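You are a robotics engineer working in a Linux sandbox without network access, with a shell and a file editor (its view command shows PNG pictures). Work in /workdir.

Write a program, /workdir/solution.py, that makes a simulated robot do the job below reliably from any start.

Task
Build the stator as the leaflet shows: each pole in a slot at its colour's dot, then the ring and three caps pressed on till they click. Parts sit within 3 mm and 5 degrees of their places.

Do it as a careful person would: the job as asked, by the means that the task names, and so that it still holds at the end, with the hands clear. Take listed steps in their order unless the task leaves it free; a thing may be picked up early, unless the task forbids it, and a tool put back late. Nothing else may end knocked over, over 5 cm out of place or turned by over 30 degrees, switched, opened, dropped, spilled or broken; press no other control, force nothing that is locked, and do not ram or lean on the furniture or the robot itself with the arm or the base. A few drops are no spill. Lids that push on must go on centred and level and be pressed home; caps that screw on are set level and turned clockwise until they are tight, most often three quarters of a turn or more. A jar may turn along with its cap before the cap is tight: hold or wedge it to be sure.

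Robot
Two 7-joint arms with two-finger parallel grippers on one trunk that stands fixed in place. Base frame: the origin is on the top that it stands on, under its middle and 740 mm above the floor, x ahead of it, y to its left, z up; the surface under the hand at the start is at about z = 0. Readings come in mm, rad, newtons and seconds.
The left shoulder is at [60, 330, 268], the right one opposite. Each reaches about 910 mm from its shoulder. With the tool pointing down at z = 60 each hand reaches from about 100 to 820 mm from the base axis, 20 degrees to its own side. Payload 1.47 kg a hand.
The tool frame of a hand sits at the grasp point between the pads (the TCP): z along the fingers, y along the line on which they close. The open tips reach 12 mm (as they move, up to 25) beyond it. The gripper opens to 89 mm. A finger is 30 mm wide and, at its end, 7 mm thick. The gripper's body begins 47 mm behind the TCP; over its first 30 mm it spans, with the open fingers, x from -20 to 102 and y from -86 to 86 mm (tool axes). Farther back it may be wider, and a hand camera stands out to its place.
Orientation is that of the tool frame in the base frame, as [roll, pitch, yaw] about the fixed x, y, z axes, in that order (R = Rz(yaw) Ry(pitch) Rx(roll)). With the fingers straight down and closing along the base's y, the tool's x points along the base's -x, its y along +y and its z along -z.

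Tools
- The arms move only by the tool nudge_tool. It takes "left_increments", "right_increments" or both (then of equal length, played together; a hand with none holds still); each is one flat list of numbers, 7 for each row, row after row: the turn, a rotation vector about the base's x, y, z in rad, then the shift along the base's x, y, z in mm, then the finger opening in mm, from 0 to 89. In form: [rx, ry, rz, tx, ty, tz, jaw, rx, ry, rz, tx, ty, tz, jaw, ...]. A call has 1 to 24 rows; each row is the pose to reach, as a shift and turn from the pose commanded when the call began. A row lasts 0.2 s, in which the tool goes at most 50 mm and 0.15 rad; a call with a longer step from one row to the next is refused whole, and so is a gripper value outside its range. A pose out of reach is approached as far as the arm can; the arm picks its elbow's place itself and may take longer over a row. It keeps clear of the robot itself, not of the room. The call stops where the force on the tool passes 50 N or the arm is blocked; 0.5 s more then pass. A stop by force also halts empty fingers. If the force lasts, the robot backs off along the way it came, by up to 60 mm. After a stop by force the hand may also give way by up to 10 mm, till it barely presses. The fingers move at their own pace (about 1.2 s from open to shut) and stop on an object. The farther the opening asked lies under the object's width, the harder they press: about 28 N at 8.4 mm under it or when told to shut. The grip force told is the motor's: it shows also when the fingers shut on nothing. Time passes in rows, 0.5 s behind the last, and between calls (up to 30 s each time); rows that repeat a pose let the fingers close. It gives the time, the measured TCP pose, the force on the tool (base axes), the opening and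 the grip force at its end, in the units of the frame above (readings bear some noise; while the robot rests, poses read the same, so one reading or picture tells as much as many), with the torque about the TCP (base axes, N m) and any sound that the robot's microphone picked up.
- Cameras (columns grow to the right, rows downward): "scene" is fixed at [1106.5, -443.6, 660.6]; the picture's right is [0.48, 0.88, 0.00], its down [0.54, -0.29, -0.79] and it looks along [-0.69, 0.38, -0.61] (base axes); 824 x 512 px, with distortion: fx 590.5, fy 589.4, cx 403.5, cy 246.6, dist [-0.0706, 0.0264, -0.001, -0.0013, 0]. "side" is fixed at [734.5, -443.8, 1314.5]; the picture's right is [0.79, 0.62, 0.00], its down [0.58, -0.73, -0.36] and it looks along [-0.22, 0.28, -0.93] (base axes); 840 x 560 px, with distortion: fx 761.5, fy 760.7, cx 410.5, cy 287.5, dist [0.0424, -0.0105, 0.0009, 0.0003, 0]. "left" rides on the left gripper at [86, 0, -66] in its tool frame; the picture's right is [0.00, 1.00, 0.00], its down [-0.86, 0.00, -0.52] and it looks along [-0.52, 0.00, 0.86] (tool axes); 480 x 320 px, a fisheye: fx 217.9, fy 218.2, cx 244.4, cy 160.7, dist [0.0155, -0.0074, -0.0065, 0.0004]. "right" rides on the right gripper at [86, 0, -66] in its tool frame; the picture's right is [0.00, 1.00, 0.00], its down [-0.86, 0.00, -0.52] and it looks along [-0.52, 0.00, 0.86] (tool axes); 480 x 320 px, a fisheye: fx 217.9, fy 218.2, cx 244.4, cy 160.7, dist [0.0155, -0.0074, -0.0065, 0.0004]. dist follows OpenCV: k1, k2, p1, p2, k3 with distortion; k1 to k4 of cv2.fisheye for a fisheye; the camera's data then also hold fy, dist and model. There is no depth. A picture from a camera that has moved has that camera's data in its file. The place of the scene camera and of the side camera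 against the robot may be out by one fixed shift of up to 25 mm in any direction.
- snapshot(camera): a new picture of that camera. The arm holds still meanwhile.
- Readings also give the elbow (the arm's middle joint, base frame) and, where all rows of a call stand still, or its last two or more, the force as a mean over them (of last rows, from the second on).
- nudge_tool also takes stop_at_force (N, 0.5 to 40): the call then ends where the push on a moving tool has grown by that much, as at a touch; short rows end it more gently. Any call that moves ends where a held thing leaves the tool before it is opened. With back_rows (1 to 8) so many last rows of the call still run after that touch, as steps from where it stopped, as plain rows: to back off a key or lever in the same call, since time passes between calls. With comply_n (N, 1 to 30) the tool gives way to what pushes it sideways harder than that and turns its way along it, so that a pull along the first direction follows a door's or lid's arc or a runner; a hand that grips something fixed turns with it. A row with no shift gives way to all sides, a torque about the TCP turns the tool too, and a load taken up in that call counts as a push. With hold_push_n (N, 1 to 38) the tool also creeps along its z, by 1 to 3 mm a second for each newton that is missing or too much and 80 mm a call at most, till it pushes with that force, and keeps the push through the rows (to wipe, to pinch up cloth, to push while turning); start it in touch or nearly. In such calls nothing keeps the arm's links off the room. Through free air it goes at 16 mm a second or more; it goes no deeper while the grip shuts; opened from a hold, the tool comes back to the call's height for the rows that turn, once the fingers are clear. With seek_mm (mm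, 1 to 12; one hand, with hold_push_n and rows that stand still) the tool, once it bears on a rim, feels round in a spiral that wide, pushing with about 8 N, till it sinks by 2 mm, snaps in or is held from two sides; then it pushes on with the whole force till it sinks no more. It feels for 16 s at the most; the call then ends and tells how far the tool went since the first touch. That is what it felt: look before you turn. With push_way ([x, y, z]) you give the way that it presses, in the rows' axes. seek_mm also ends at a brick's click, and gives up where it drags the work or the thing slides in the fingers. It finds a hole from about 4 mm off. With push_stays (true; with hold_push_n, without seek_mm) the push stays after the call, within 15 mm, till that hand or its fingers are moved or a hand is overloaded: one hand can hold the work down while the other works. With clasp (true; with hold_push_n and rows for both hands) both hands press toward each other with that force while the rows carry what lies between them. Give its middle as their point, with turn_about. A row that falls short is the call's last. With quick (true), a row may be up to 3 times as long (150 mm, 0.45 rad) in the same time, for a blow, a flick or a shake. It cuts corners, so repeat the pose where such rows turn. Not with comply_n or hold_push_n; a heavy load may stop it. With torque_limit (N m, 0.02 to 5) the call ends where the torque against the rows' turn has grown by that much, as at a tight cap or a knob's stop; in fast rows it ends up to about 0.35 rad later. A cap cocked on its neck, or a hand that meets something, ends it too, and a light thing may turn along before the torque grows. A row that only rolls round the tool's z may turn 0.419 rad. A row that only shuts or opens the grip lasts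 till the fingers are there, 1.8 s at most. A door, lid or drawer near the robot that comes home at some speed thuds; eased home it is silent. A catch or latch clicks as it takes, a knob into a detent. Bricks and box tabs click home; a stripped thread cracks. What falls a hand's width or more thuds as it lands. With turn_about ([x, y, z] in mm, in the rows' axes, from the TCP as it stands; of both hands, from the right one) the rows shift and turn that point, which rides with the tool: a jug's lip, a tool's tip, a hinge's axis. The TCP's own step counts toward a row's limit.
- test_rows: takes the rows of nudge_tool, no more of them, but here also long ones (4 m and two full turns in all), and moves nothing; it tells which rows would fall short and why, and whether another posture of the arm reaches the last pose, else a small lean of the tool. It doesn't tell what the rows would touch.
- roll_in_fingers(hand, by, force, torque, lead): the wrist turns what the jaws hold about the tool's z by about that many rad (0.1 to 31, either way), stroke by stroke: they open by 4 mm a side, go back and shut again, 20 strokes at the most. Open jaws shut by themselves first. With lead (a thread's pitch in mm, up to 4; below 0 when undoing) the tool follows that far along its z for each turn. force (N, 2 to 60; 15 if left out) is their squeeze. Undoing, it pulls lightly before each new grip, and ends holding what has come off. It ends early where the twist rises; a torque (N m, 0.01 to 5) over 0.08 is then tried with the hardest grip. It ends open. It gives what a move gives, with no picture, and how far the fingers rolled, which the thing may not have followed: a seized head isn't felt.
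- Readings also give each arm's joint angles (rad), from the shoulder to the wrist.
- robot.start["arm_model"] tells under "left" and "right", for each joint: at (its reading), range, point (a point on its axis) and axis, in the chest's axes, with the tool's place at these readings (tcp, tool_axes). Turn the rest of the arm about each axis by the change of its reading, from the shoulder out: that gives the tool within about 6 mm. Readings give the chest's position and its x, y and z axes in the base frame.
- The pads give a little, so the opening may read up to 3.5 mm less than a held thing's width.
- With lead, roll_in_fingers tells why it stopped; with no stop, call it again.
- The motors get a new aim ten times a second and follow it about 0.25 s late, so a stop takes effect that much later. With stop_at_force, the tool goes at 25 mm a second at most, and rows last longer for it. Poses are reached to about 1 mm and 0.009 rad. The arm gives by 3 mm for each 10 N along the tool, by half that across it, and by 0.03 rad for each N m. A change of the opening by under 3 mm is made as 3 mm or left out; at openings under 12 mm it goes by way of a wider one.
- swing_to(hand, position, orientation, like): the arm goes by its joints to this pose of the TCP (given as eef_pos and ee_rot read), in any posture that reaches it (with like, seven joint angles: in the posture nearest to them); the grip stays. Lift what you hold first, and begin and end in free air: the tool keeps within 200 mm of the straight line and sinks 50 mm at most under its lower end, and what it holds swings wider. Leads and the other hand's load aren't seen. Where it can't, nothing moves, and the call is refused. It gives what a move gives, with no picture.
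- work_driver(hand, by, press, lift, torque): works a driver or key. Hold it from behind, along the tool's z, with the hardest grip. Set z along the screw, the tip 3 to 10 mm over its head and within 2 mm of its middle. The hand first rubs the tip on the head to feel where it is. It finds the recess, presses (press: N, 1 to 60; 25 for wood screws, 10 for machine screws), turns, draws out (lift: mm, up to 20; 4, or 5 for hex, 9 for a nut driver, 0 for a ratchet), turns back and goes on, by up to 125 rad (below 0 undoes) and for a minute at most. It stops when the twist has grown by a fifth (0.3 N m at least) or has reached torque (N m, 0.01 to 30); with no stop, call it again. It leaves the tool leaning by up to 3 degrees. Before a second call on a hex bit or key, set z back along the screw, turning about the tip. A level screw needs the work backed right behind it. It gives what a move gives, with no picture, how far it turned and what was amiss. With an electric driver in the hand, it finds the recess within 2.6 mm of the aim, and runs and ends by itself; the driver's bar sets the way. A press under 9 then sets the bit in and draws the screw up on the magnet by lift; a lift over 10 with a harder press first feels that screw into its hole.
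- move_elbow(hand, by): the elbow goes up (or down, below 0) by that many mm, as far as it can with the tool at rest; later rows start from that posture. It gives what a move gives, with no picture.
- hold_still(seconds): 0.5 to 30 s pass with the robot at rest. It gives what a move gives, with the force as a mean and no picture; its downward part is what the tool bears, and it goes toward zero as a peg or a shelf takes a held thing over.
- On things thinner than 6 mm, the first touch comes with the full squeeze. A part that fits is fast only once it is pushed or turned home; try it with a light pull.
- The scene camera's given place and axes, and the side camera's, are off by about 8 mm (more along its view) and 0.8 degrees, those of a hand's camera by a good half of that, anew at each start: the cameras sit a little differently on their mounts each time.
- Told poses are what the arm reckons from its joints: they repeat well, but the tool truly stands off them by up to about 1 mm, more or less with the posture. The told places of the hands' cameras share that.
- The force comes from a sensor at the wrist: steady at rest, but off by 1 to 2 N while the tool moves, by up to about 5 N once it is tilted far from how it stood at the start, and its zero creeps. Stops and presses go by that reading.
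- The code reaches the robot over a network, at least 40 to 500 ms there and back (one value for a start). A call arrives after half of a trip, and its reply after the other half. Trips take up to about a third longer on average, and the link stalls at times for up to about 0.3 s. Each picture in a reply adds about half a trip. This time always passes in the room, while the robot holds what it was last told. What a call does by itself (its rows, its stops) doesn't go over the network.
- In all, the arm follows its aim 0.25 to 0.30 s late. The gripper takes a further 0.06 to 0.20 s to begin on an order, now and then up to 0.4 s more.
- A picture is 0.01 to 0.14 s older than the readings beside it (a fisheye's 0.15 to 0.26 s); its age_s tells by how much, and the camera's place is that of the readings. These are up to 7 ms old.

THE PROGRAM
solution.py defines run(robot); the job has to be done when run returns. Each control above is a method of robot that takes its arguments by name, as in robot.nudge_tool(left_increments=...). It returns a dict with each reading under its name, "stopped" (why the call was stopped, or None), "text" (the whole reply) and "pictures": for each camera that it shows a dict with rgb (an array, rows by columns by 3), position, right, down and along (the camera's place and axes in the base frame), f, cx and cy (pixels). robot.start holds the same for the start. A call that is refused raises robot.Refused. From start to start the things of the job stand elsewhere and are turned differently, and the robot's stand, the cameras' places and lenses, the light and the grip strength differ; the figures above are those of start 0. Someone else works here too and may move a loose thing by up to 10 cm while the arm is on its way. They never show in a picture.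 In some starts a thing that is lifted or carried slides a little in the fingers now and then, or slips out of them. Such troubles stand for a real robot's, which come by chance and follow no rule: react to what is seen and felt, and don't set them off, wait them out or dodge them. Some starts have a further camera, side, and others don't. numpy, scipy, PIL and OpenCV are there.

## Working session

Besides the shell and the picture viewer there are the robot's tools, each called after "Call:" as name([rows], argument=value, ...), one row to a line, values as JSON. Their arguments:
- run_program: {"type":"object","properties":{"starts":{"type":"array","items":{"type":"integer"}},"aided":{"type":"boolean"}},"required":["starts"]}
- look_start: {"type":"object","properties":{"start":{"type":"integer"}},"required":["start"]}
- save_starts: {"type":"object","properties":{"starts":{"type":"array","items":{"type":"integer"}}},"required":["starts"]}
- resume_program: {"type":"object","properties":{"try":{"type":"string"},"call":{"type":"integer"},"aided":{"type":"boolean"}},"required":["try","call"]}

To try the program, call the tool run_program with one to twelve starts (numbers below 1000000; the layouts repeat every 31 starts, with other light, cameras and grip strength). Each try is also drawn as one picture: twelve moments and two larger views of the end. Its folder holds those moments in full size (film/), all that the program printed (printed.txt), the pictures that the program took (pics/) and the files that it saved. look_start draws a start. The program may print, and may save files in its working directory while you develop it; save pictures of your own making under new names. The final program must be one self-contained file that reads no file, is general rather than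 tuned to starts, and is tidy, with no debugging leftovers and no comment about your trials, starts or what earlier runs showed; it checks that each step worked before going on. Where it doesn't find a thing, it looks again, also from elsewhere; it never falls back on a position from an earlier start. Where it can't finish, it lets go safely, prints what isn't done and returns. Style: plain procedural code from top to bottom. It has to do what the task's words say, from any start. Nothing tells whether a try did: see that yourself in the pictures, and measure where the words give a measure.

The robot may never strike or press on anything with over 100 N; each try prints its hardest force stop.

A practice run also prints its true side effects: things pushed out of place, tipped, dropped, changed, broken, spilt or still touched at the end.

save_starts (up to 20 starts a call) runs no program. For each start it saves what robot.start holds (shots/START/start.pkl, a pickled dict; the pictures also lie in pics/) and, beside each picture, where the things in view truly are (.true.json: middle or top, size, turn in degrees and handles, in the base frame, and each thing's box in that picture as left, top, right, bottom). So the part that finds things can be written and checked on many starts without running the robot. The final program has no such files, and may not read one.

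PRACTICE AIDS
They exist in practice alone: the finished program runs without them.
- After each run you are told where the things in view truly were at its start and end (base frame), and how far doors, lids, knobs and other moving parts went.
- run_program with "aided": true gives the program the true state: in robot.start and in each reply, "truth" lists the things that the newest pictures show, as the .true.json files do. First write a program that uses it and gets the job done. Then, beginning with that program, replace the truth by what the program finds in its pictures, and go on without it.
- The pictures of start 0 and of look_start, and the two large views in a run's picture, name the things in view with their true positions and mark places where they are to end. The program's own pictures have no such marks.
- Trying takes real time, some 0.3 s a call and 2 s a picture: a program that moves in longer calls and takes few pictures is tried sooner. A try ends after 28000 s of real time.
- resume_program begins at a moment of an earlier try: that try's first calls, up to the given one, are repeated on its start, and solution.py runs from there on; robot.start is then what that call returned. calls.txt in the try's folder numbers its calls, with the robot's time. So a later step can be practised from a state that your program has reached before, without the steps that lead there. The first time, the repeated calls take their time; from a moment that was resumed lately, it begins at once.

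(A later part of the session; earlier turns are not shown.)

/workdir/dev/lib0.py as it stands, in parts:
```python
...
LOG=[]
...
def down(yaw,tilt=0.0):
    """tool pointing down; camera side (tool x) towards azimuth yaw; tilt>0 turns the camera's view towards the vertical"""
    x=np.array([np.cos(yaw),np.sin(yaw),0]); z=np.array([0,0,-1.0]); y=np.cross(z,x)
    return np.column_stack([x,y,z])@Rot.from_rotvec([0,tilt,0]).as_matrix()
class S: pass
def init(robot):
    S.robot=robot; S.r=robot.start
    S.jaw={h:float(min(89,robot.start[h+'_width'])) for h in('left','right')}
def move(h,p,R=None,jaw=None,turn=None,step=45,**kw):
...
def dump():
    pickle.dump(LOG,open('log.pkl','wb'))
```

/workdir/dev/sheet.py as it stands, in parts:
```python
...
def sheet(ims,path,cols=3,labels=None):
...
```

View /workdir/view/a.png

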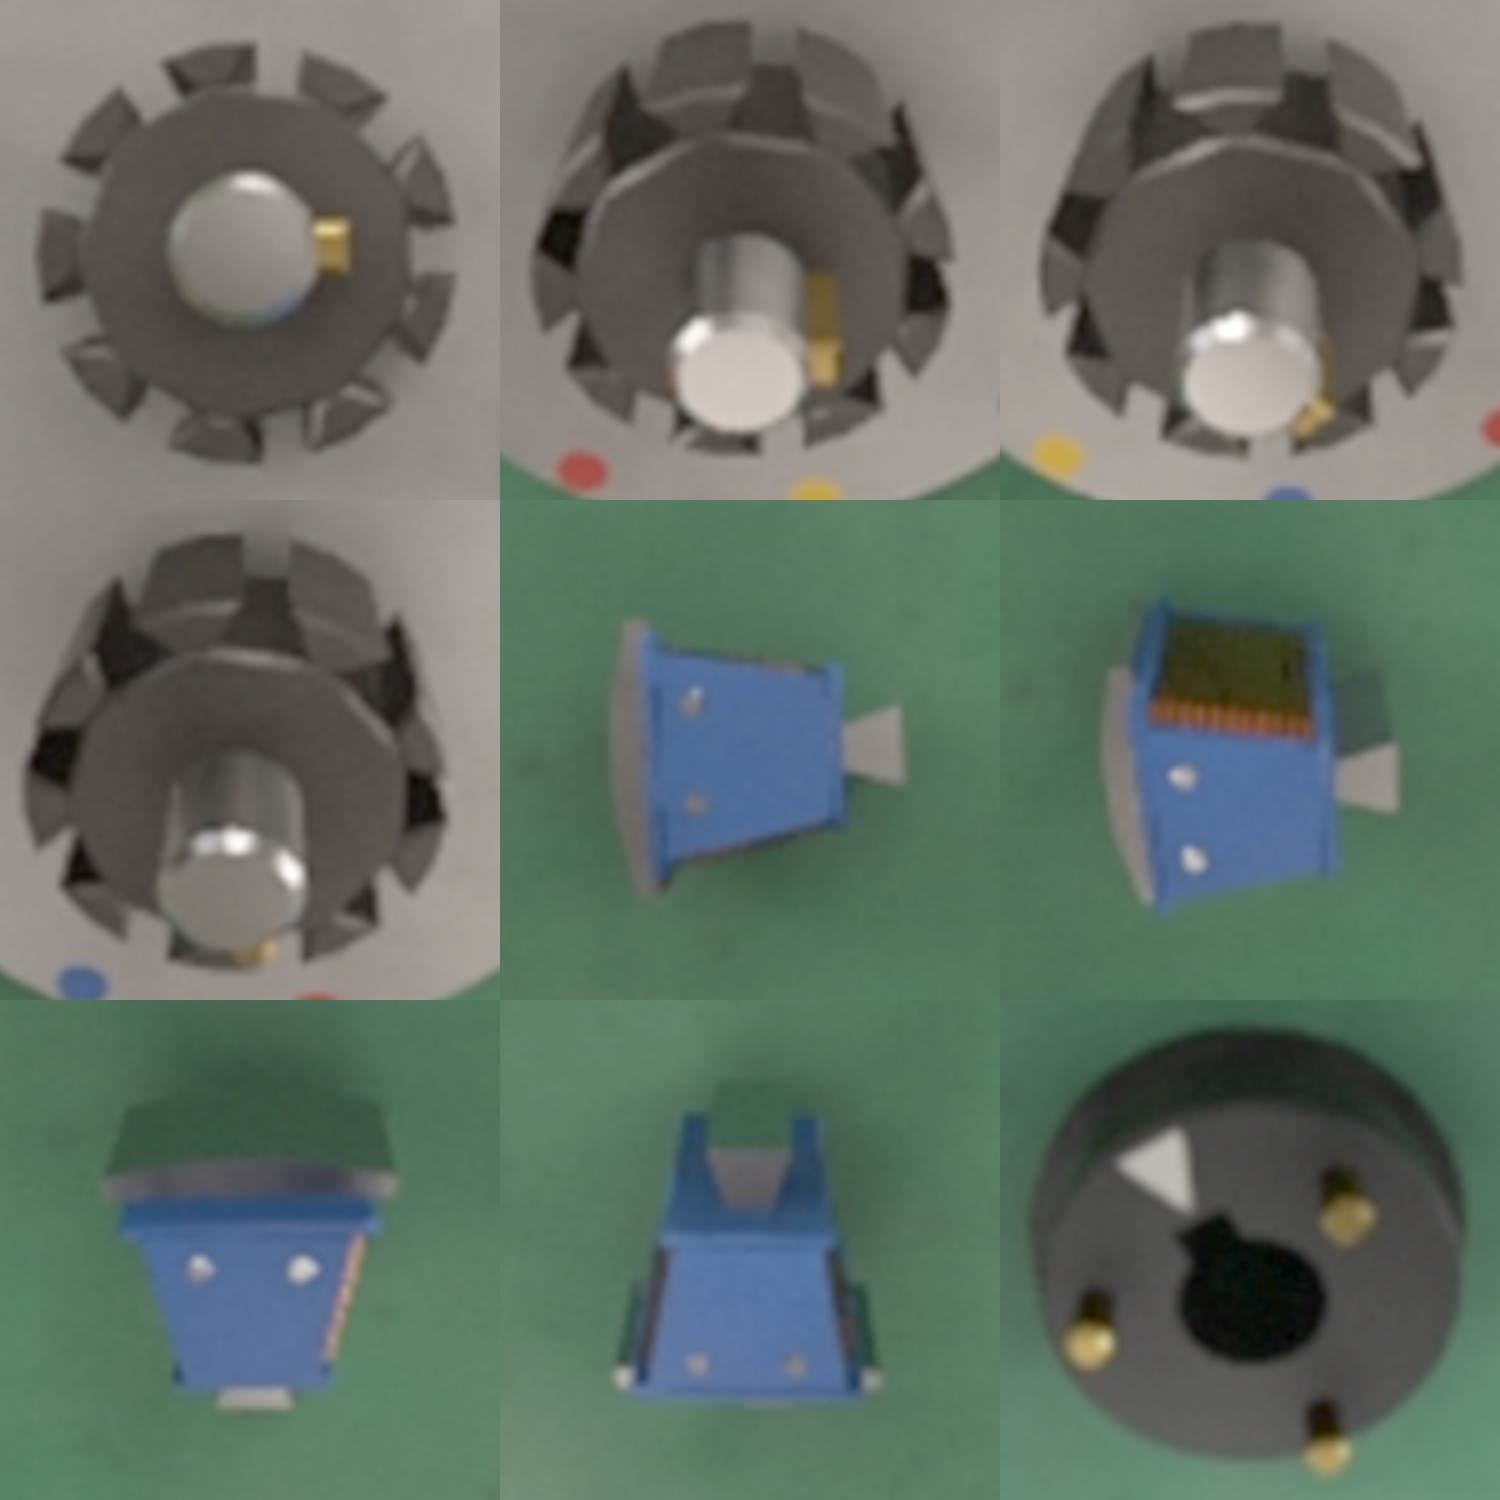

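```bash
cd /workdir; cat > dev/cam.py <<'EOF'
import numpy as np, cv2, pickle
from scipy.spatial.transform import Rotation as Rot
from scipy.optimize import least_squares
def mkcam(p):
    A=np.array([p['right'],p['down'],p['along']],float)
    u,_,vt=np.linalg.svd(A)
    return dict(o=np.array(p['position'],float),A=u@vt,f=np.array([p['f'],p['fy']]),c=np.array([p['cx'],p['cy']]),k=np.array(p['dist'],float),fish=p['model']=='fisheye',rgb=p['rgb'])
def corr(c,x):
    d=dict(c); d['o']=c['o']+c['A'].T@x[:3]; d['A']=Rot.from_rotvec(x[3:6]).as_matrix()@c['A']; return d
def project(c,P):
    q=(np.asarray(P,float)-c['o'])@c['A'].T; k=c['k']
    if c['fish']:
        r=np.hypot(q[...,0],q[...,1]); t=np.arctan2(r,q[...,2]); t2=t*t
        s=t*(1+t2*(k[0]+t2*(k[1]+t2*(k[2]+t2*k[3]))))/np.maximum(r,1e-9)
        xy=q[...,:2]*s[...,None]
    else:
        z=np.maximum(q[...,2],1e-3); x=q[...,0]/z; y=q[...,1]/z; r2=x*x+y*y
        s=1+r2*(k[0]+r2*(k[1]+r2*k[4]))
        xy=np.stack([x*s+2*k[2]*x*y+k[3]*(r2+2*x*x),y*s+k[2]*(r2+2*y*y)+2*k[3]*x*y],-1)
    return xy*c['f']+c['c']
def rays(c,uv):
    xy=(np.asarray(uv,float)-c['c'])/c['f']; k=c['k']
    if c['fish']:
        d=np.maximum(np.linalg.norm(xy,axis=-1),1e-9); t=d.copy()
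        for _ in range(8):
            t2=t*t; t=d/(1+t2*(k[0]+t2*(k[1]+t2*(k[2]+t2*k[3]))))
        v=np.concatenate([xy*(np.sin(t)/d)[...,None],np.cos(t)[...,None]],-1)
    else:
        x,y=xy[...,0],xy[...,1]
        for _ in range(8):
            r2=x*x+y*y; s=1+r2*(k[0]+r2*(k[1]+r2*k[4]))
            x,y=(xy[...,0]-2*k[2]*x*y-k[3]*(r2+2*x*x))/s,(xy[...,1]-k[2]*(r2+2*y*y)-2*k[3]*x*y)/s
        v=np.stack([x,y,np.ones_like(x)],-1); v/=np.linalg.norm(v,axis=-1,keepdims=True)
    return v@c['A']
def onplane(c,uv,z):
    v=rays(c,uv); return c['o']+v*((z-c['o'][2])/v[...,2])[...,None]
def sample(c,P,img=None):
    uv=project(c,P).astype(np.float32); img=c['rgb'] if img is None else img
    return cv2.remap(img,uv[...,0],uv[...,1],cv2.INTER_CUBIC)
def rectify(c,ctr,half,z,res=0.2,yaw=0):
    g=np.arange(-half,half+1e-6,res); X,Y=np.meshgrid(g,-g)
    cs,sn=np.cos(yaw),np.sin(yaw)
    return sample(c,np.stack([ctr[0]+cs*X-sn*Y,ctr[1]+sn*X+cs*Y,np.full_like(X,z)],-1))
def tri(cs,uvs):
    M=np.zeros((3,3)); b=np.zeros(3)
    for c,uv in zip(cs,uvs):
        v=rays(c,np.array(uv,float)); N=np.eye(3)-np.outer(v,v); M+=N; b+=N@c['o']
    P=np.linalg.solve(M,b)
    return P,[np.round(project(c,P)-uv,1) for c,uv in zip(cs,uvs)]
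EOF
cat > dev/t1.py <<'EOF'
import sys; sys.path.insert(0,'dev')
from cam import *; from sheet import *
L=pickle.load(open('runs/003_start0/log.pkl','rb'))
C=[mkcam(r['pictures'][c]) for t,c,r in L]
def dots(c,ctr,yaw,z=8,R=66):
    out=[]
    im=c['rgb'].astype(np.float32)
    ch=im.max(2)-im.min(2)
    for k in range(9):
        a=yaw+k*2*np.pi/9; p=np.array([ctr[0]+R*np.cos(a),ctr[1]+R*np.sin(a),z])
        for it in range(5):
            g=np.arange(-7,7.01,.25); X,Y=np.meshgrid(g,g)
            P=np.stack([p[0]+X,p[1]+Y,0*X+z],-1)
            s=sample(c,P,im)
            s=s/ s.sum(2,keepdims=True)
            col=[s[...,0]-s[...,1],np.minimum(s[...,0],s[...,1]*1.3)-s[...,2]-3*np.maximum(0,s[...,1]-s[...,0]),s[...,2]-np.maximum(s[...,0],s[...,1])][k%3]
            lo,hi=np.median(col[np.hypot(X,Y)>6]),np.percentile(col,90)
            w=np.clip((col-lo)/(hi-lo)*2-.5,0,1)*(np.hypot(X,Y)<7)
            p=(P*w[...,None]).sum((0,1))/w.sum()
        out.append((project(c,p),w.sum()/16,hi-lo))
    return out
D={}
for i in [0,1,2,3,4,6,15,18]:
    D[i]=dots(C[i],[472,46],np.radians(91))
    print(i,[(round(a),round(float(b),2)) for _,a,b in D[i]])
def res(x):
    r=[]
    for n,i in enumerate(D):
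        c=corr(C[i],x[:6]); 
        e=x[11+6*n:17+6*n]
        c=corr(c,e)
        a=x[8]+np.arange(9)*2*np.pi/9
        P=np.stack([x[6]+x[9]*np.cos(a),x[7]+x[9]*np.sin(a),0*a+x[10]],-1)
        ok=np.array([b>0.1 and 40<a<90 for _,a,b in D[i]])
        r+=list(((project(c,P)-np.array([d[0] for d in D[i]]))[ok]).ravel()/0.15)
        r+=list(e/np.array([.5,.5,.5,.001,.001,.001]))
    r+=list(x[:6]/np.array([4,4,4,.007,.007,.007]))
    return np.array(r)
x0=np.r_[np.zeros(6),472,46,np.radians(91),66,8,np.zeros(6*len(D))]
s=least_squares(res,x0,loss='soft_l1',x_scale='jac')
np.set_printoptions(precision=4,suppress=True,linewidth=160)
print(s.x[:11]); print(s.x[11:].reshape(-1,6)); print(np.sqrt(np.diag(np.linalg.inv(s.jac.T@s.jac)))[:11]); print(np.median(abs(s.fun))*.15)
pickle.dump((s.x,list(D)),open('dev/cal0.pkl','wb'))
EOF
python3 dev/t1.py
```

```text
0 [(63, 0.39), (72, 0.33), (73, 0.22), (66, 0.44), (77, 0.35), (74, 0.25), (67, 0.45), (75, 0.35), (69, 0.24)]
1 [(69, 0.41), (76, 0.36), (78, 0.24), (70, 0.45), (78, 0.38), (80, 0.27), (72, 0.49), (76, 0.38), (75, 0.26)]
2 [(69, 0.43), (79, 0.41), (81, 0.25), (74, 0.5), (81, 0.41), (79, 0.27), (66, 0.41), (76, 0.32), (71, 0.22)]
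3 [(64, 0.41), (77, 0.37), (79, 0.24), (73, 0.45), (80, 0.4), (79, 0.26), (67, 0.4), (75, 0.32), (69, 0.23)]
4 [(64, 0.39), (75, 0.32), (75, 0.21), (73, 0.4), (80, 0.36), (80, 0.26), (69, 0.41), (74, 0.33), (70, 0.24)]
6 [(65, 0.31), (75, 0.3), (79, 0.23), (69, 0.43), (78, 0.31), (75, 0.21), (52, 0.28), (78, 0.23), (70, 0.17)]
15 [(63, 0.22), (71, 0.2), (68, 0.17), (60, 0.33), (69, 0.22), (68, 0.15), (63, 0.19), (88, 0.15), (45, 0.01)]
18 [(63, 0.23), (79, 0.18), (70, 0.16), (62, 0.34), (71, 0.24), (68, 0.16), (62, 0.22), (76, 0.15), (71, 0.11)]
[  2.824    1.7718  -3.4433   0.0038  -0.0014   0.0065 471.5452  45.9005   1.5938  67.0447  12.3034]
[[ 0.352   0.1046 -0.3855  0.     -0.0002 -0.0002]
 [ 0.1847  0.0874 -0.4824  0.     -0.0001 -0.0006]
 [-0.0037  0.4177 -0.5326  0.0001 -0.0001 -0.001 ]
 [-0.1365  0.8006 -0.2479  0.0004  0.0002 -0.0008]
 [ 0.7974 -0.151   0.7691 -0.0007 -0.0008  0.0002]
 [-0.6169 -0.3421  0.1195  0.0005  0.      0.0012]
 [-0.1783 -0.5471  0.5557 -0.0005  0.0005  0.0012]
 [-0.1653 -0.1144  0.3585  0.0001  0.0004  0.0006]]
[0.6406 0.6044 0.9283 0.0011 0.0014 0.0021 0.5001 0.6391 0.0022 0.1893 0.7843]
0.053683126757604414
```

```bash
cd /workdir; cat > dev/t2.py <<'EOF'
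import sys; sys.path.insert(0,'dev')
from cam import *; from sheet import *
np.set_printoptions(precision=1,suppress=True,linewidth=160)
L=pickle.load(open('runs/003_start0/log.pkl','rb'))
x,ids=pickle.load(open('dev/cal0.pkl','rb'))
C=[corr(mkcam(r['pictures'][c]),x[:6]) if c=='right' else mkcam(r['pictures'][c]) for t,c,r in L]
for n,i in enumerate(ids): C[i]=corr(C[i],x[11+6*n:17+6*n])
cen={1:(241,157),2:(241,150),3:(240,150),4:(240,150),8:(241,158),9:(240,152),11:(237,157),14:(242,152)}
org={1:(0,0),2:(500,0),3:(1000,0),4:(0,500),8:(500,500),9:(1000,500),11:(0,1000),14:(500,1000)}
def T(name,o,yaw,**pts):
    ii=[int(k[1:]) for k in pts]
    uv=[(np.array(v)-org[i])/5-50+cen[i] for i,v in zip(ii,pts.values())]
    P,e=tri([C[i] for i in ii],uv); d=P[:2]-o
    print(name,np.array([d@[np.cos(yaw),np.sin(yaw)],d@[-np.sin(yaw),np.cos(yaw)],P[2]]),*e)
o=x[6:8]; yaw=x[8]
T('shaft top',o,yaw,v1=(245,250),v2=(741,383),v3=(1250,388),v4=(233,903))
T('key top',o,yaw,v1=(331,247),v2=(823,368),v3=(1313,418))
T('core corner',o,yaw,v1=(215,92),v2=(712,137))
T('tooth corner',o,yaw,v1=(256,45),v2=(750,93))
T('tooth corner',o,yaw,v1=(163,65),v2=(645,105))
o=np.array([322,-108]); yaw=np.radians(-86)
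T('tongue',o,yaw,v8=(900,706),v9=(1396,743),v14=(708,1148))
T('tongue',o,yaw,v8=(905,783),v9=(1398,810),v14=(793,1148))
T('inner flange',o,yaw,v8=(838,664),v9=(1332,738),v11=(330,1388),v14=(664,1235))
T('inner flange',o,yaw,v8=(846,826),v9=(1338,872),v11=(177,1386),v14=(835,1235))
T('outer flange',o,yaw,v8=(652,878),v9=(1153,912),v11=(122,1220),v14=(868,1397))
T('outer flange',o,yaw,v8=(642,632),v11=(381,1218),v14=(634,1396))
T('shoe',o,yaw,v8=(648,892),v9=(1146,900),v11=(110,1187),v14=(872,1380))
T('shoe',o,yaw,v8=(632,620),v9=(1115,668),v11=(393,1185),v14=(622,1378))
T('pin',o,yaw,v8=(692,700),v9=(1183,777),v11=(303,1270),v14=(698,1364))
T('pin',o,yaw,v8=(695,803),v9=(1194,860),v11=(200,1268),v14=(795,1365))
g=lambda im:(255*(im/255.)**0.6).astype(np.uint8)
def grid(im,half,res):
    im=im.copy()
    for v in range(-half,half+1,5):
        k=int(round((v+half)/res))
        for j in range(0,im.shape[0],int(1/res)):
            if k<im.shape[0]: im[k,j]=im[j,k]=(255,255,0) if v==0 else (0,255,255)
    return im
sheet([grid(g(rectify(C[1],x[6:8],35,42,0.1,x[8])),35,.1),grid(g(rectify(C[8],[322,-108],35,38,0.1,np.radians(-86))),35,.1)],'view/a.png',2)
EOF
python3 dev/t2.py
```

```text
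shaft top [ 0.4  0.1 64.5] [ 0.  -0.3] [-0.  -0.3] [-0.2 -0.1] [-0.4  0.3]
key top [10.7  0.5 61.8] [-0.1 -0.4] [ 0.4 -0.5] [-0.8  0.5]
core corner [-3.5 22.7 41.5] [0.6 0. ] [-0.7  0. ]
tooth corner [ 2.  29.2 42.8] [0.1 0. ] [-0.1 -0. ]
tooth corner [-11.6  27.   40.4] [-0.2 -0. ] [ 0.2 -0. ]
tongue [-19.3  -4.   30.3] [-0.   0.4] [-0.4  0.4] [-0.8 -0.5]
tongue [-19.4   5.9  30.4] [0.1 0.6] [-0.4  0.5] [-1.  -0.5]
inner flange [-11.2  -9.   37.2] [-0.1  0.8] [-0.1  0.5] [ 0.3 -0.1] [-0.9 -0.4]
inner flange [-11.2  10.8  36.7] [0.1 0.9] [-0.4  0.4] [ 0.1 -0. ] [-1.2 -0.5]
outer flange [12.9 16.  36.2] [-0.  1.] [0.3 0.3] [-0.3 -0.2] [-1.4 -0.1]
outer flange [ 12.7 -14.2  36.6] [-0.4  1. ] [-0.5  0.2] [-1.4 -0.2]
shoe [14.4 17.8 30.6] [-0.4  0.3] [ 0.6 -0. ] [ 0.1 -0.1] [-0.2  0.1]
shoe [ 14.3 -16.5  30.4] [0.1 1.1] [0.1 0.7] [ 0.3 -0.4] [-1.4 -0.2]
pin [ 6.7 -5.4 37.9] [-0.1  1. ] [0.  0.2] [0.1 0. ] [-0.9 -0.1]
pin [ 6.9  6.8 37.6] [0.2 0.7] [-0.4  0.1] [0.  0.1] [-0.7 -0.2]
```

View /workdir/view/a.png

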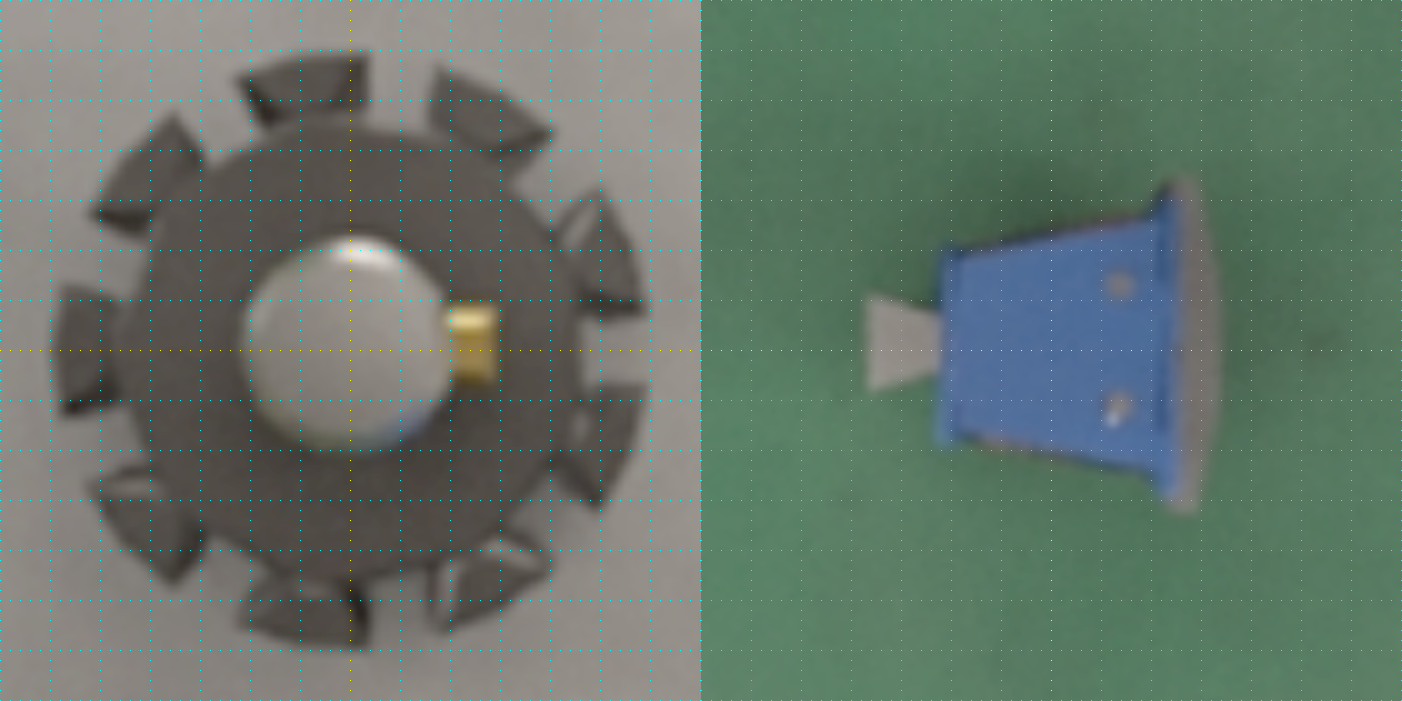

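```bash
cd /workdir; cat > dev/t3.py <<'EOF'
import pickle,re,numpy as np
from scipy.spatial.transform import Rotation as Rot
np.set_printoptions(precision=3,suppress=True,linewidth=160)
def fk(m,q):
    R=np.eye(3);t=np.zeros(3);pts=[];ax=[]
    for i in range(7):
        a=np.array(m['axis'][i]);a/=np.linalg.norm(a);p=np.array(m['point'][i])
        pts.append(R@p+t);ax.append(R@a)
        Q=Rot.from_rotvec(a*(q[i]-m['at'][i])).as_matrix()
        t=t+R@(p-Q@p);R=R@Q
    return R@np.array(m['tcp'])+t,R@np.array(m['tool_axes']).T,np.array(pts),np.array(ax)
for st in (0,5):
  s=pickle.load(open(f'shots/{st}/start.pkl','rb'))
  for h in('left','right'):
    p,R,pts,ax=fk(s['arm_model'][h],np.zeros(7)); print(h,p,R.T.ravel());print(np.hstack([pts,ax]))
s=pickle.load(open(f'shots/0/start.pkl','rb'))
for l in open('runs/003_start0/printed.txt'):
    if l.startswith('move'):
        h=l.split()[1];p=eval(re.search(r'-> (\[.*?\])',l)[1]);q=eval(re.search(r' q (\[.*?\])',l)[1])
        print(h,fk(s['arm_model'][h],q)[0]+[0,0,268]-p,end='; ')
EOF
python3 dev/t3.py
```

```text
left [-40.926 330.082 882.216] [-1.  0. -0. -0. -1. -0. -0. -0.  1.]
[[ 60.    330.      0.      0.      0.     -1.   ]
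 [ 60.    330.      0.      0.      1.      0.   ]
 [ 59.96  329.978 293.016  -0.      0.     -1.   ]
 [112.512 329.948 293.014   0.      1.      0.   ]
 [ 35.032 329.985 635.497  -0.     -0.     -1.   ]
 [ 35.032 329.985 635.497   0.      1.      0.   ]
 [-40.964 330.024 732.416   0.      0.     -1.   ]]
right [ -40.795 -329.93   882.304] [-1.  0.  0. -0. -1. -0.  0. -0.  1.]
[[  60.    -330.       0.       0.       0.       1.   ]
 [  60.    -330.       0.       0.       1.       0.   ]
 [  59.997 -329.957  293.005   -0.      -0.       1.   ]
 [ 112.579 -329.947  293.015   -0.       1.       0.   ]
 [  35.141 -330.055  635.507    0.      -0.       1.   ]
 [  35.141 -330.055  635.507    0.       1.       0.   ]
 [ -40.822 -329.969  732.504    0.      -0.       1.   ]]
left [-41.1   330.048 882.324] [-1. -0. -0.  0. -1.  0. -0.  0.  1.]
[[ 60.    330.      0.      0.      0.     -1.   ]
 [ 60.    330.      0.     -0.      1.      0.   ]
 [ 59.994 329.983 292.998  -0.     -0.     -1.   ]
 [112.486 329.961 293.045  -0.      1.      0.   ]
 [ 34.978 330.032 635.502   0.      0.     -1.   ]
 [ 34.978 330.032 635.502  -0.      1.     -0.   ]
 [-41.123 330.002 732.524   0.     -0.     -1.   ]]
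right [ -40.984 -329.936  882.293] [-1.  0. -0. -0. -1.  0. -0.  0.  1.]
[[  60.    -330.       0.       0.       0.       1.   ]
 [  60.    -330.       0.       0.       1.       0.   ]
 [  59.978 -330.059  293.05    -0.       0.       1.   ]
 [ 112.466 -329.995  293.005    0.       1.      -0.   ]
 [  34.953 -329.978  635.573   -0.       0.       1.   ]
 [  34.953 -329.978  635.573   -0.       1.      -0.   ]
 [ -41.003 -329.977  732.493   -0.       0.       1.   ]]
left [-0.122 -0.139  0.343]; right [-0.545 -0.029  0.315]; right [ 0.217 -0.271 -0.385]; right [0.165 0.304 0.028]; right [-0.166 -0.073  0.166]; right [-0.172 -0.585 -0.371]; right [-0.767  0.641  0.111]; right [ 0.661 -0.576 -0.534]; right [-0.33  -0.136  0.076]; right [-0.28   0.453  0.098]; right [-0.883  0.16  -0.317]; right [0.263 0.012 0.352]; right [-0.221  0.036 -0.15 ]; right [-0.588  0.253 -0.251]; right [-0.102  0.131  0.214]; right [-0.144  0.042 -0.164]; right [-0.295  0.213  0.194]; right [ 0.067 -0.801 -0.66 ]; right [ 0.192 -0.073 -0.144]; right [ 0.528 -0.035 -0.228]; left [ 0.141  0.464 -0.402]; left [-0.05   0.593 -0.187]; left [-0.024  0.265 -0.052]; left [ 0.249  0.137 -0.082]; left [-0.544  0.393 -0.234]; 
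```

View /workdir/runs/003_start0/film.png

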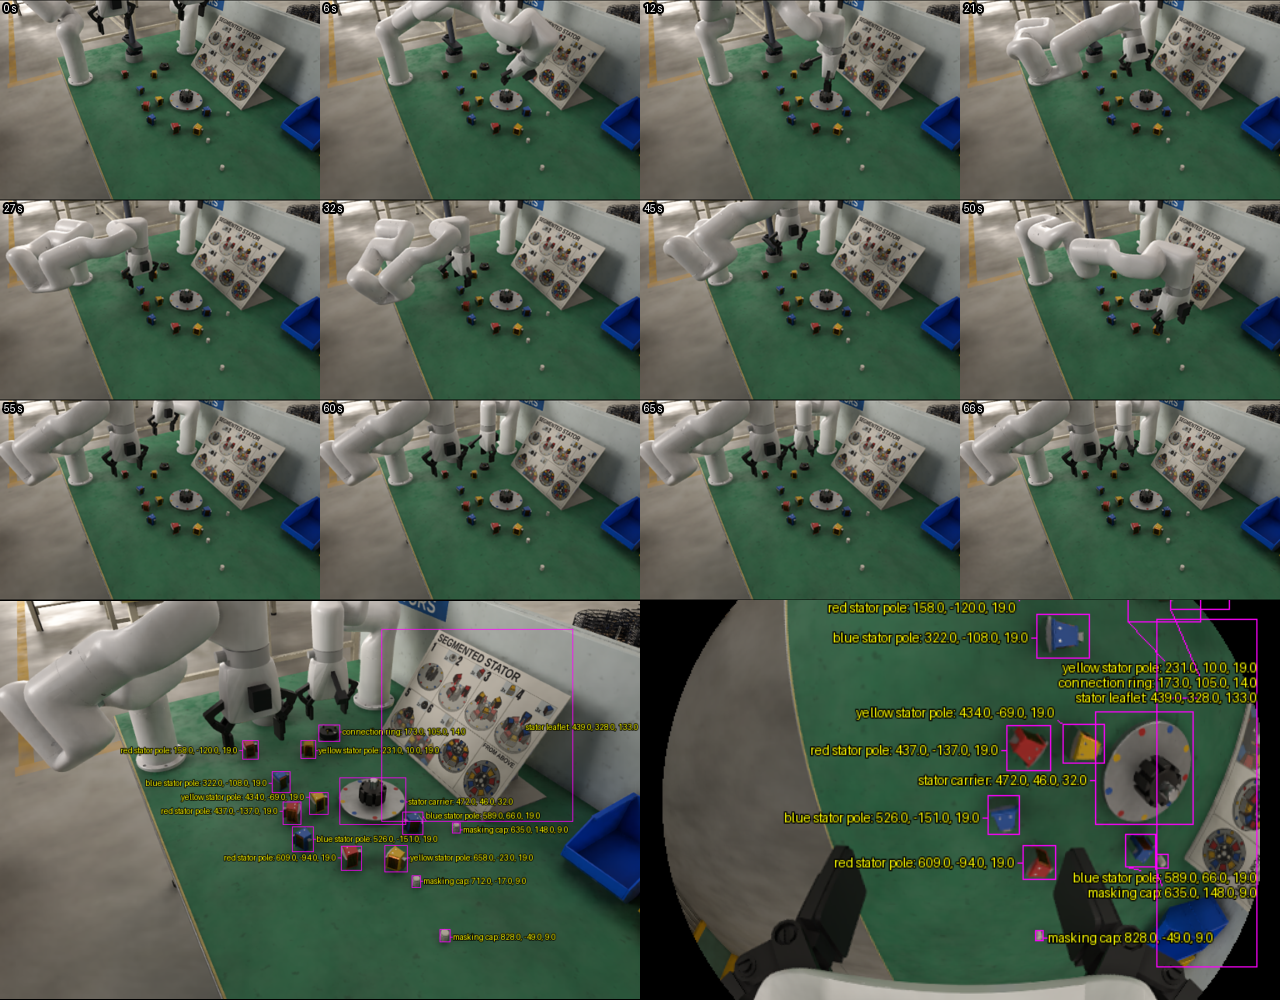

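```bash
cd /workdir; cat > dev/kin.py <<'EOF'
import numpy as np
SHOULDER={'left':np.array([60,330,268.]),'right':np.array([60,-330,268.])}
SIGN={'left':np.array([-1,1,-1,1,-1,1,-1.]),'right':np.ones(7)}
LO=np.array([-3.054,-2.024,-3.054,-0.052,-3.054,-1.658,-3.054]);HI=np.array([3.054,2.059,3.054,3.159,3.054,3.106,3.054])
UPPER=np.array([52.5,0,293]);FORE=np.array([-77.5,0,342.5]);HAND=np.array([-76,0,246.8]);FLIP=np.diag([-1,-1,1.])
def rz(a):
    c,s=np.cos(a),np.sin(a);o=np.zeros_like(c)
    return np.stack([c,-s,o,s,c,o,o,o,o+1],-1).reshape(np.shape(a)+(3,3))
def ry(a):
    c,s=np.cos(a),np.sin(a);o=np.zeros_like(c)
    return np.stack([c,o,s,o,o+1,o,-s,o,c],-1).reshape(np.shape(a)+(3,3))
def fk(h,q):
    q=np.asarray(q)*SIGN[h]
    R1=rz(q[...,0]);R2=R1@ry(q[...,1]);R3=R2@rz(q[...,2]);R4=R3@ry(q[...,3]);R5=R4@rz(q[...,4]);R6=R5@ry(q[...,5])
    E=SHOULDER[h]+R3@UPPER;W=E+R4@FORE
    return W+R6@HAND,R6@rz(q[...,6])@FLIP,E,W
def wrap(a): return (a+np.pi)%(2*np.pi)-np.pi
def ik(h,p,R,q7=np.linspace(-3,3,121)):
    R6=R@FLIP@rz(-q7);d=p-R6@HAND-SHOULDER[h]
    lu,lf=np.linalg.norm(UPPER),np.linalg.norm(FORE)
    c=((d*d).sum(1)-lu*lu-lf*lf)/(2*lu*lf)
    q4=np.arctan2(UPPER[0],UPPER[2])-np.arctan2(FORE[0],FORE[2])+np.arccos(np.clip(c,-1,1))
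    d4=ry(-q4)@UPPER+FORE;d6=np.einsum('nij,ni->nj',R6,d)
    s=-d6[:,1]/d4[:,0];ok=(abs(c)<1)&(abs(s)<1)
    out=[]
    for q5 in(np.arcsin(np.clip(s,-1,1)),np.pi-np.arcsin(np.clip(s,-1,1))):
        q6=np.arctan2(d4[:,0]*np.cos(q5),d4[:,2])-np.arctan2(d6[:,0],d6[:,2])
        R3=R6@ry(-q6)@rz(-q5)@ry(-q4)
        for f in(1,-1):
            q=np.stack([np.arctan2(f*R3[:,1,2],f*R3[:,0,2]),f*np.arccos(np.clip(R3[:,2,2],-1,1)),np.arctan2(f*R3[:,2,1],-f*R3[:,2,0]),q4,wrap(q5),wrap(q6),q7],1)*SIGN[h]
            out.append(q[ok&(q>LO).all(1)&(q<HI).all(1)])
    return np.vstack(out)
EOF
cat > dev/lib1.py <<'EOF'
def Q(h): return np.array(S.r[h+'_joint angles'])
def best(h,p,R):
    qs=ik(h,np.array(p,float),R)
    if not len(qs): return None,1e9
    E=fk(h,qs)[2]
    cost=-E[:,2]/100+0.3*np.linalg.norm(qs-Q(h),axis=1)+20*np.maximum(0,0.45-np.minimum(qs-LO,HI-qs)).sum(1)
    return qs[np.argmin(cost)],cost.min()
def swing(h,p,R,q=None):
    if q is None: q=best(h,p,R)[0]
    t=S.r['clock']
    try:
        S.r=S.robot.swing_to(hand=h,position=[float(v) for v in p],orientation=[float(v) for v in Rot.from_matrix(R).as_euler('xyz')],like=[float(v) for v in q])
    except S.robot.Refused as e:
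        print('REFUSED',h,np.round(p),np.round(q,2),e); return False
    print('swing',h,np.round(p,1),'->',S.r[h+'_eef_pos'],'like',np.round(q,2),'dq',np.round(Q(h)-q,2),'stop',S.r['stopped'],'dt',round(S.r['clock']-t,1))
    return True
def extra():
    ls=[l for l in S.r['text'].split('\n') if not l.startswith(('left_','right_','chest','clock','right joints','left joints'))]
    print('   ',ls)
def jaw(h,w,rows=2):
    S.jaw[h]=w
    S.r=S.robot.nudge_tool(**{h+'_increments':[0,0,0,0,0,0,float(w)]*rows})
    print('jaw',w,S.r[h+'_width'],S.r[h+'_finger_force'],S.r[h+'_eef_pos'],S.r[h+'_contact_force']);extra()
def snap(c,tag=''):
    r=S.robot.snapshot(camera=c)
    LOG.append((tag,c,r,{k:v for k,v in S.r.items() if k!='pictures'})); 
    return r
EOF
cat > dev/exp2.py <<'EOF'
def place(h,c,yaw,k,dx=0,dy=0,push=True):
    C=np.array([471.6,45.9]); a=np.radians(91.3+40*k)
    opts=[]
    for sd in(1,-1):
        opts.append((best(h,[*c,110],down(np.radians(yaw)+sd*np.pi/2))[1]+best(h,[*C,110],down(a+sd*np.pi/2))[1],sd))
    sd=min(opts)[1]
    R=down(np.radians(yaw)+sd*np.pi/2)
    jaw(h,50)
    swing(h,[*c,110],R); snap(h,'above')
    move(h,[*c,75],R); snap(h,'near')
    move(h,[*c,47],R); snap(h,'around')
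    jaw(h,0); snap(h,'gripped')
    move(h,[*c,130],R); snap(h,'lifted')
    u=np.array([np.cos(a),np.sin(a)]); t=C+(41.8+dx)*u+dy*np.array([-u[1],u[0]])
    R=down(a+sd*np.pi/2)
    swing(h,[*t,130],R); snap(h,'over')
    move(h,[*t,93],R); snap(h,'over low')
    move(h,[*t,93],R)
    move(h,[*t,67.5],R,step=2,stop_at_force=6); extra(); snap(h,'in'); snap('scene','in')
    print(S.r[h+'_torque'])
    jaw(h,42); snap(h,'released')
    move(h,[*t,120],R); r=snap(h,'done')
    print([x for x in r['truth'] if 'pole' in x['name'] and np.hypot(*(np.array(x['centre'][:2])-C))<70 or 'carrier' in x['name']])
def run(robot):
    init(robot)
    swing('left',[330,300,450],down(np.pi)); extra()
    h='right'
    try:
        place(h,(437,-137),58,0)
        place(h,(434,-69),-98,1,dy=1)
        place(h,(322,-108),-86,8,dx=1)
        place(h,(526,-151),-168,5,dy=2)
        place(h,(609,-94),-106,3,dx=-1.5)
    finally: dump()
EOF
cat dev/lib0.py dev/kin.py dev/lib1.py dev/exp2.py > solution.py; python3 -c "
import sys;sys.path.insert(0,'dev')
from kin import *
for h in SIGN:
    q=np.array([1.054,-0.339,-0.363,2.0,-0.119,1.459,-2.419]);p,R,E,W=fk(h,q);print(p,E)
    qs=ik(h,p,R);print(len(qs),abs(fk(h,qs)[0]-p).max(),abs(fk(h,qs)[1]-R).max(),abs(qs-q).max(1).min())
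"
```

```text
[375.88400842 109.11112732 352.86630047] [ 50.93427108 383.68075741 560.64558572]
134 2.5579538487363607e-13 9.84455572616838e-16 0.06679276086257158
[ 375.88400842 -109.11112732  352.86630047] [  50.93427108 -383.68075741  560.64558572]
134 2.8421709430404007e-13 1.1065367372387058e-15 0.0667927608625738
```

Call:
run_program(starts=[0], aided=true)

```text
start 0: the program ran to its end; ended at 128 s after 116 calls; force stops 0; side effects: none; picture: runs/004_start0/film.png
truly, at the start (base frame, mm): stator carrier middle [472.0, 46.0, 32.0], turned -179.0 degrees; red stator pole middle [437.0, -137.0, 19.0], turned 58.0 degrees; yellow stator pole middle [658.0, -23.0, 19.0], turned -155.0 degrees; blue stator pole middle [322.0, -108.0, 19.0], turned -86.0 degrees; red stator pole middle [609.0, -94.0, 19.0], turned -106.0 degrees; yellow stator pole middle [231.0, 10.0, 19.0], turned 66.0 degrees; blue stator pole middle [526.0, -151.0, 19.0], turned -168.0 degrees; red stator pole middle [158.0, -120.0, 19.0], turned -99.0 degrees; yellow stator pole middle [434.0, -69.0, 19.0], turned -98.0 degrees; blue stator pole middle [589.0, 66.0, 19.0], turned 73.0 degrees; connection ring middle [173.0, 105.0, 14.0], turned 111.0 degrees; masking cap middle [712.0, -17.0, 9.0], turned -56.0 degrees; masking cap middle [828.0, -49.0, 9.0], turned 131.0 degrees; masking cap middle [635.0, 148.0, 9.0], turned 7.0 degrees; stator leaflet middle [439.0, 328.0, 133.0], turned -4.0 degrees
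truly, at the end (base frame, mm): stator carrier middle [472.0, 46.0, 32.0], turned -179.0 degrees; red stator pole middle [471.0, 87.0, 31.0], turned 91.0 degrees; yellow stator pole middle [658.0, -23.0, 19.0], turned -155.0 degrees; blue stator pole middle [498.0, 79.0, 37.0], turned 51.0 degrees; red stator pole middle [434.0, 23.0, 46.0], turned -148.0 degrees; yellow stator pole middle [231.0, 10.0, 19.0], turned 66.0 degrees; blue stator pole middle [488.0, 5.0, 45.0], turned -69.0 degrees; red stator pole middle [158.0, -120.0, 19.0], turned -99.0 degrees; yellow stator pole middle [444.0, 77.0, 31.0], turned 133.0 degrees; blue stator pole middle [589.0, 66.0, 19.0], turned 73.0 degrees; connection ring middle [173.0, 105.0, 14.0], turned 111.0 degrees; masking cap middle [712.0, -17.0, 9.0], turned -56.0 degrees; masking cap middle [828.0, -49.0, 9.0], turned 131.0 degrees; masking cap middle [635.0, 148.0, 9.0], turned 7.0 degrees; stator leaflet middle [439.0, 328.0, 133.0], turned -4.0 degrees
.089, 0.684, 0.375, 1.67, -0.307, 0.846, -2.262] stop None t 110.2 []
jaw 0 36.5 27.8 [609.4, -95.7, 46.3] [0.0, 0.3, -0.1]
    []
move right [609 -94 130] -> [608.2, -93.9, 130.1] rot err [ 0.0021  0.0015 -0.0017] F [0.2, 0.2, -1.7] w 36.5 q [0.066, 0.557, 0.422, 1.616, -0.258, 1.025, -2.297] stop None t 114.3 []
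swing right [437.2  25.  130. ] -> [436.9, 24.6, 129.6] like [ 0.52  0.28  0.25  1.99 -0.09  0.88 -1.3 ] dq [-0.01  0.    0.02 -0.   -0.01  0.01 -0.  ] stop None dt 2.6
move right [437.2  25.   93. ] -> [437.7, 25.9, 93.8] rot err [-0.0044  0.0015  0.0031] F [0.0, 0.2, -1.7] w 36.5 q [0.511, 0.342, 0.257, 2.023, -0.115, 0.785, -1.278] stop None t 119.2 []
move right [437.2  25.   93. ] -> [437.0, 24.9, 93.3] rot err [-0.0034 -0.0002  0.0031] F [0.2, 0.4, -1.6] w 36.5 q [0.51, 0.34, 0.257, 2.028, -0.115, 0.782, -1.278] stop None t 120.7 []
move right [437.2  25.   67.5] -> [437.3, 24.5, 87.6] rot err [0.0057 0.0041 0.0041] F [-0.1, 0.0, -1.5] w 36.5 q [0.518, 0.354, 0.251, 2.026, -0.134, 0.778, -1.262] stop stopped in row 6 (right hand): the force on the tool changed by as much as was asked; the commanded pose now lies on the row's line, as far along as the tool got t 122.6 []
    ["stopped in row 6 (right hand): the force on the tool changed by as much as was asked; the commanded pose now lies on the row's line, as far along as the tool got"]
[-0.02, 0.01, -0.01]
jaw 42 42.0 0.1 [437.3, 24.7, 88.2] [-0.1, 0.2, -0.2]
    []
move right [437.2  25.  120. ] -> [437.1, 24.5, 119.1] rot err [-0.0048  0.0001 -0.0049] F [0.1, 0.3, -0.2] w 42.0 q [0.499, 0.297, 0.271, 2.007, -0.099, 0.848, -1.299] stop None t 127.2 []
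[{'name': 'stator carrier', 'centre': [472.0, 46.0, 32.0], 'size': [148.0, 148.0, 64.0], 'yaw': -179.0, 'tilt': 0, 'foot_top_z': [0.0, 64.0]}, {'name': 'red stator pole', 'centre': [471.0, 87.0, 31.0], 'size': [37.0, 35.0, 38.0], 'yaw': 91.0, 'tilt': 0, 'foot_top_z': [12.0, 50.0]}, {'name': 'blue stator pole', 'centre': [498.0, 79.0, 37.0], 'size': [37.0, 35.0, 38.0], 'yaw': 51.0, 'tilt': 6, 'foot_top_z': [16.0, 58.0]}, {'name': 'red stator pole', 'centre': [434.0, 23.0, 46.0], 'size': [37.0, 35.0, 38.0], 'yaw': -148.0, 'tilt': 13, 'foot_top_z': [23.0, 69.0]}, {'name': 'blue stator pole', 'centre': [488.0, 5.0, 45.0], 'size': [37.0, 35.0, 38.0], 'yaw': -69.0, 'tilt': 10, 'foot_top_z': [22.0, 67.0]}, {'name': 'yellow stator pole', 'centre': [444.0, 77.0, 31.0], 'size': [37.0, 35.0, 38.0], 'yaw': 133.0, 'tilt': 0, 'foot_top_z': [12.0, 50.0]}]
```

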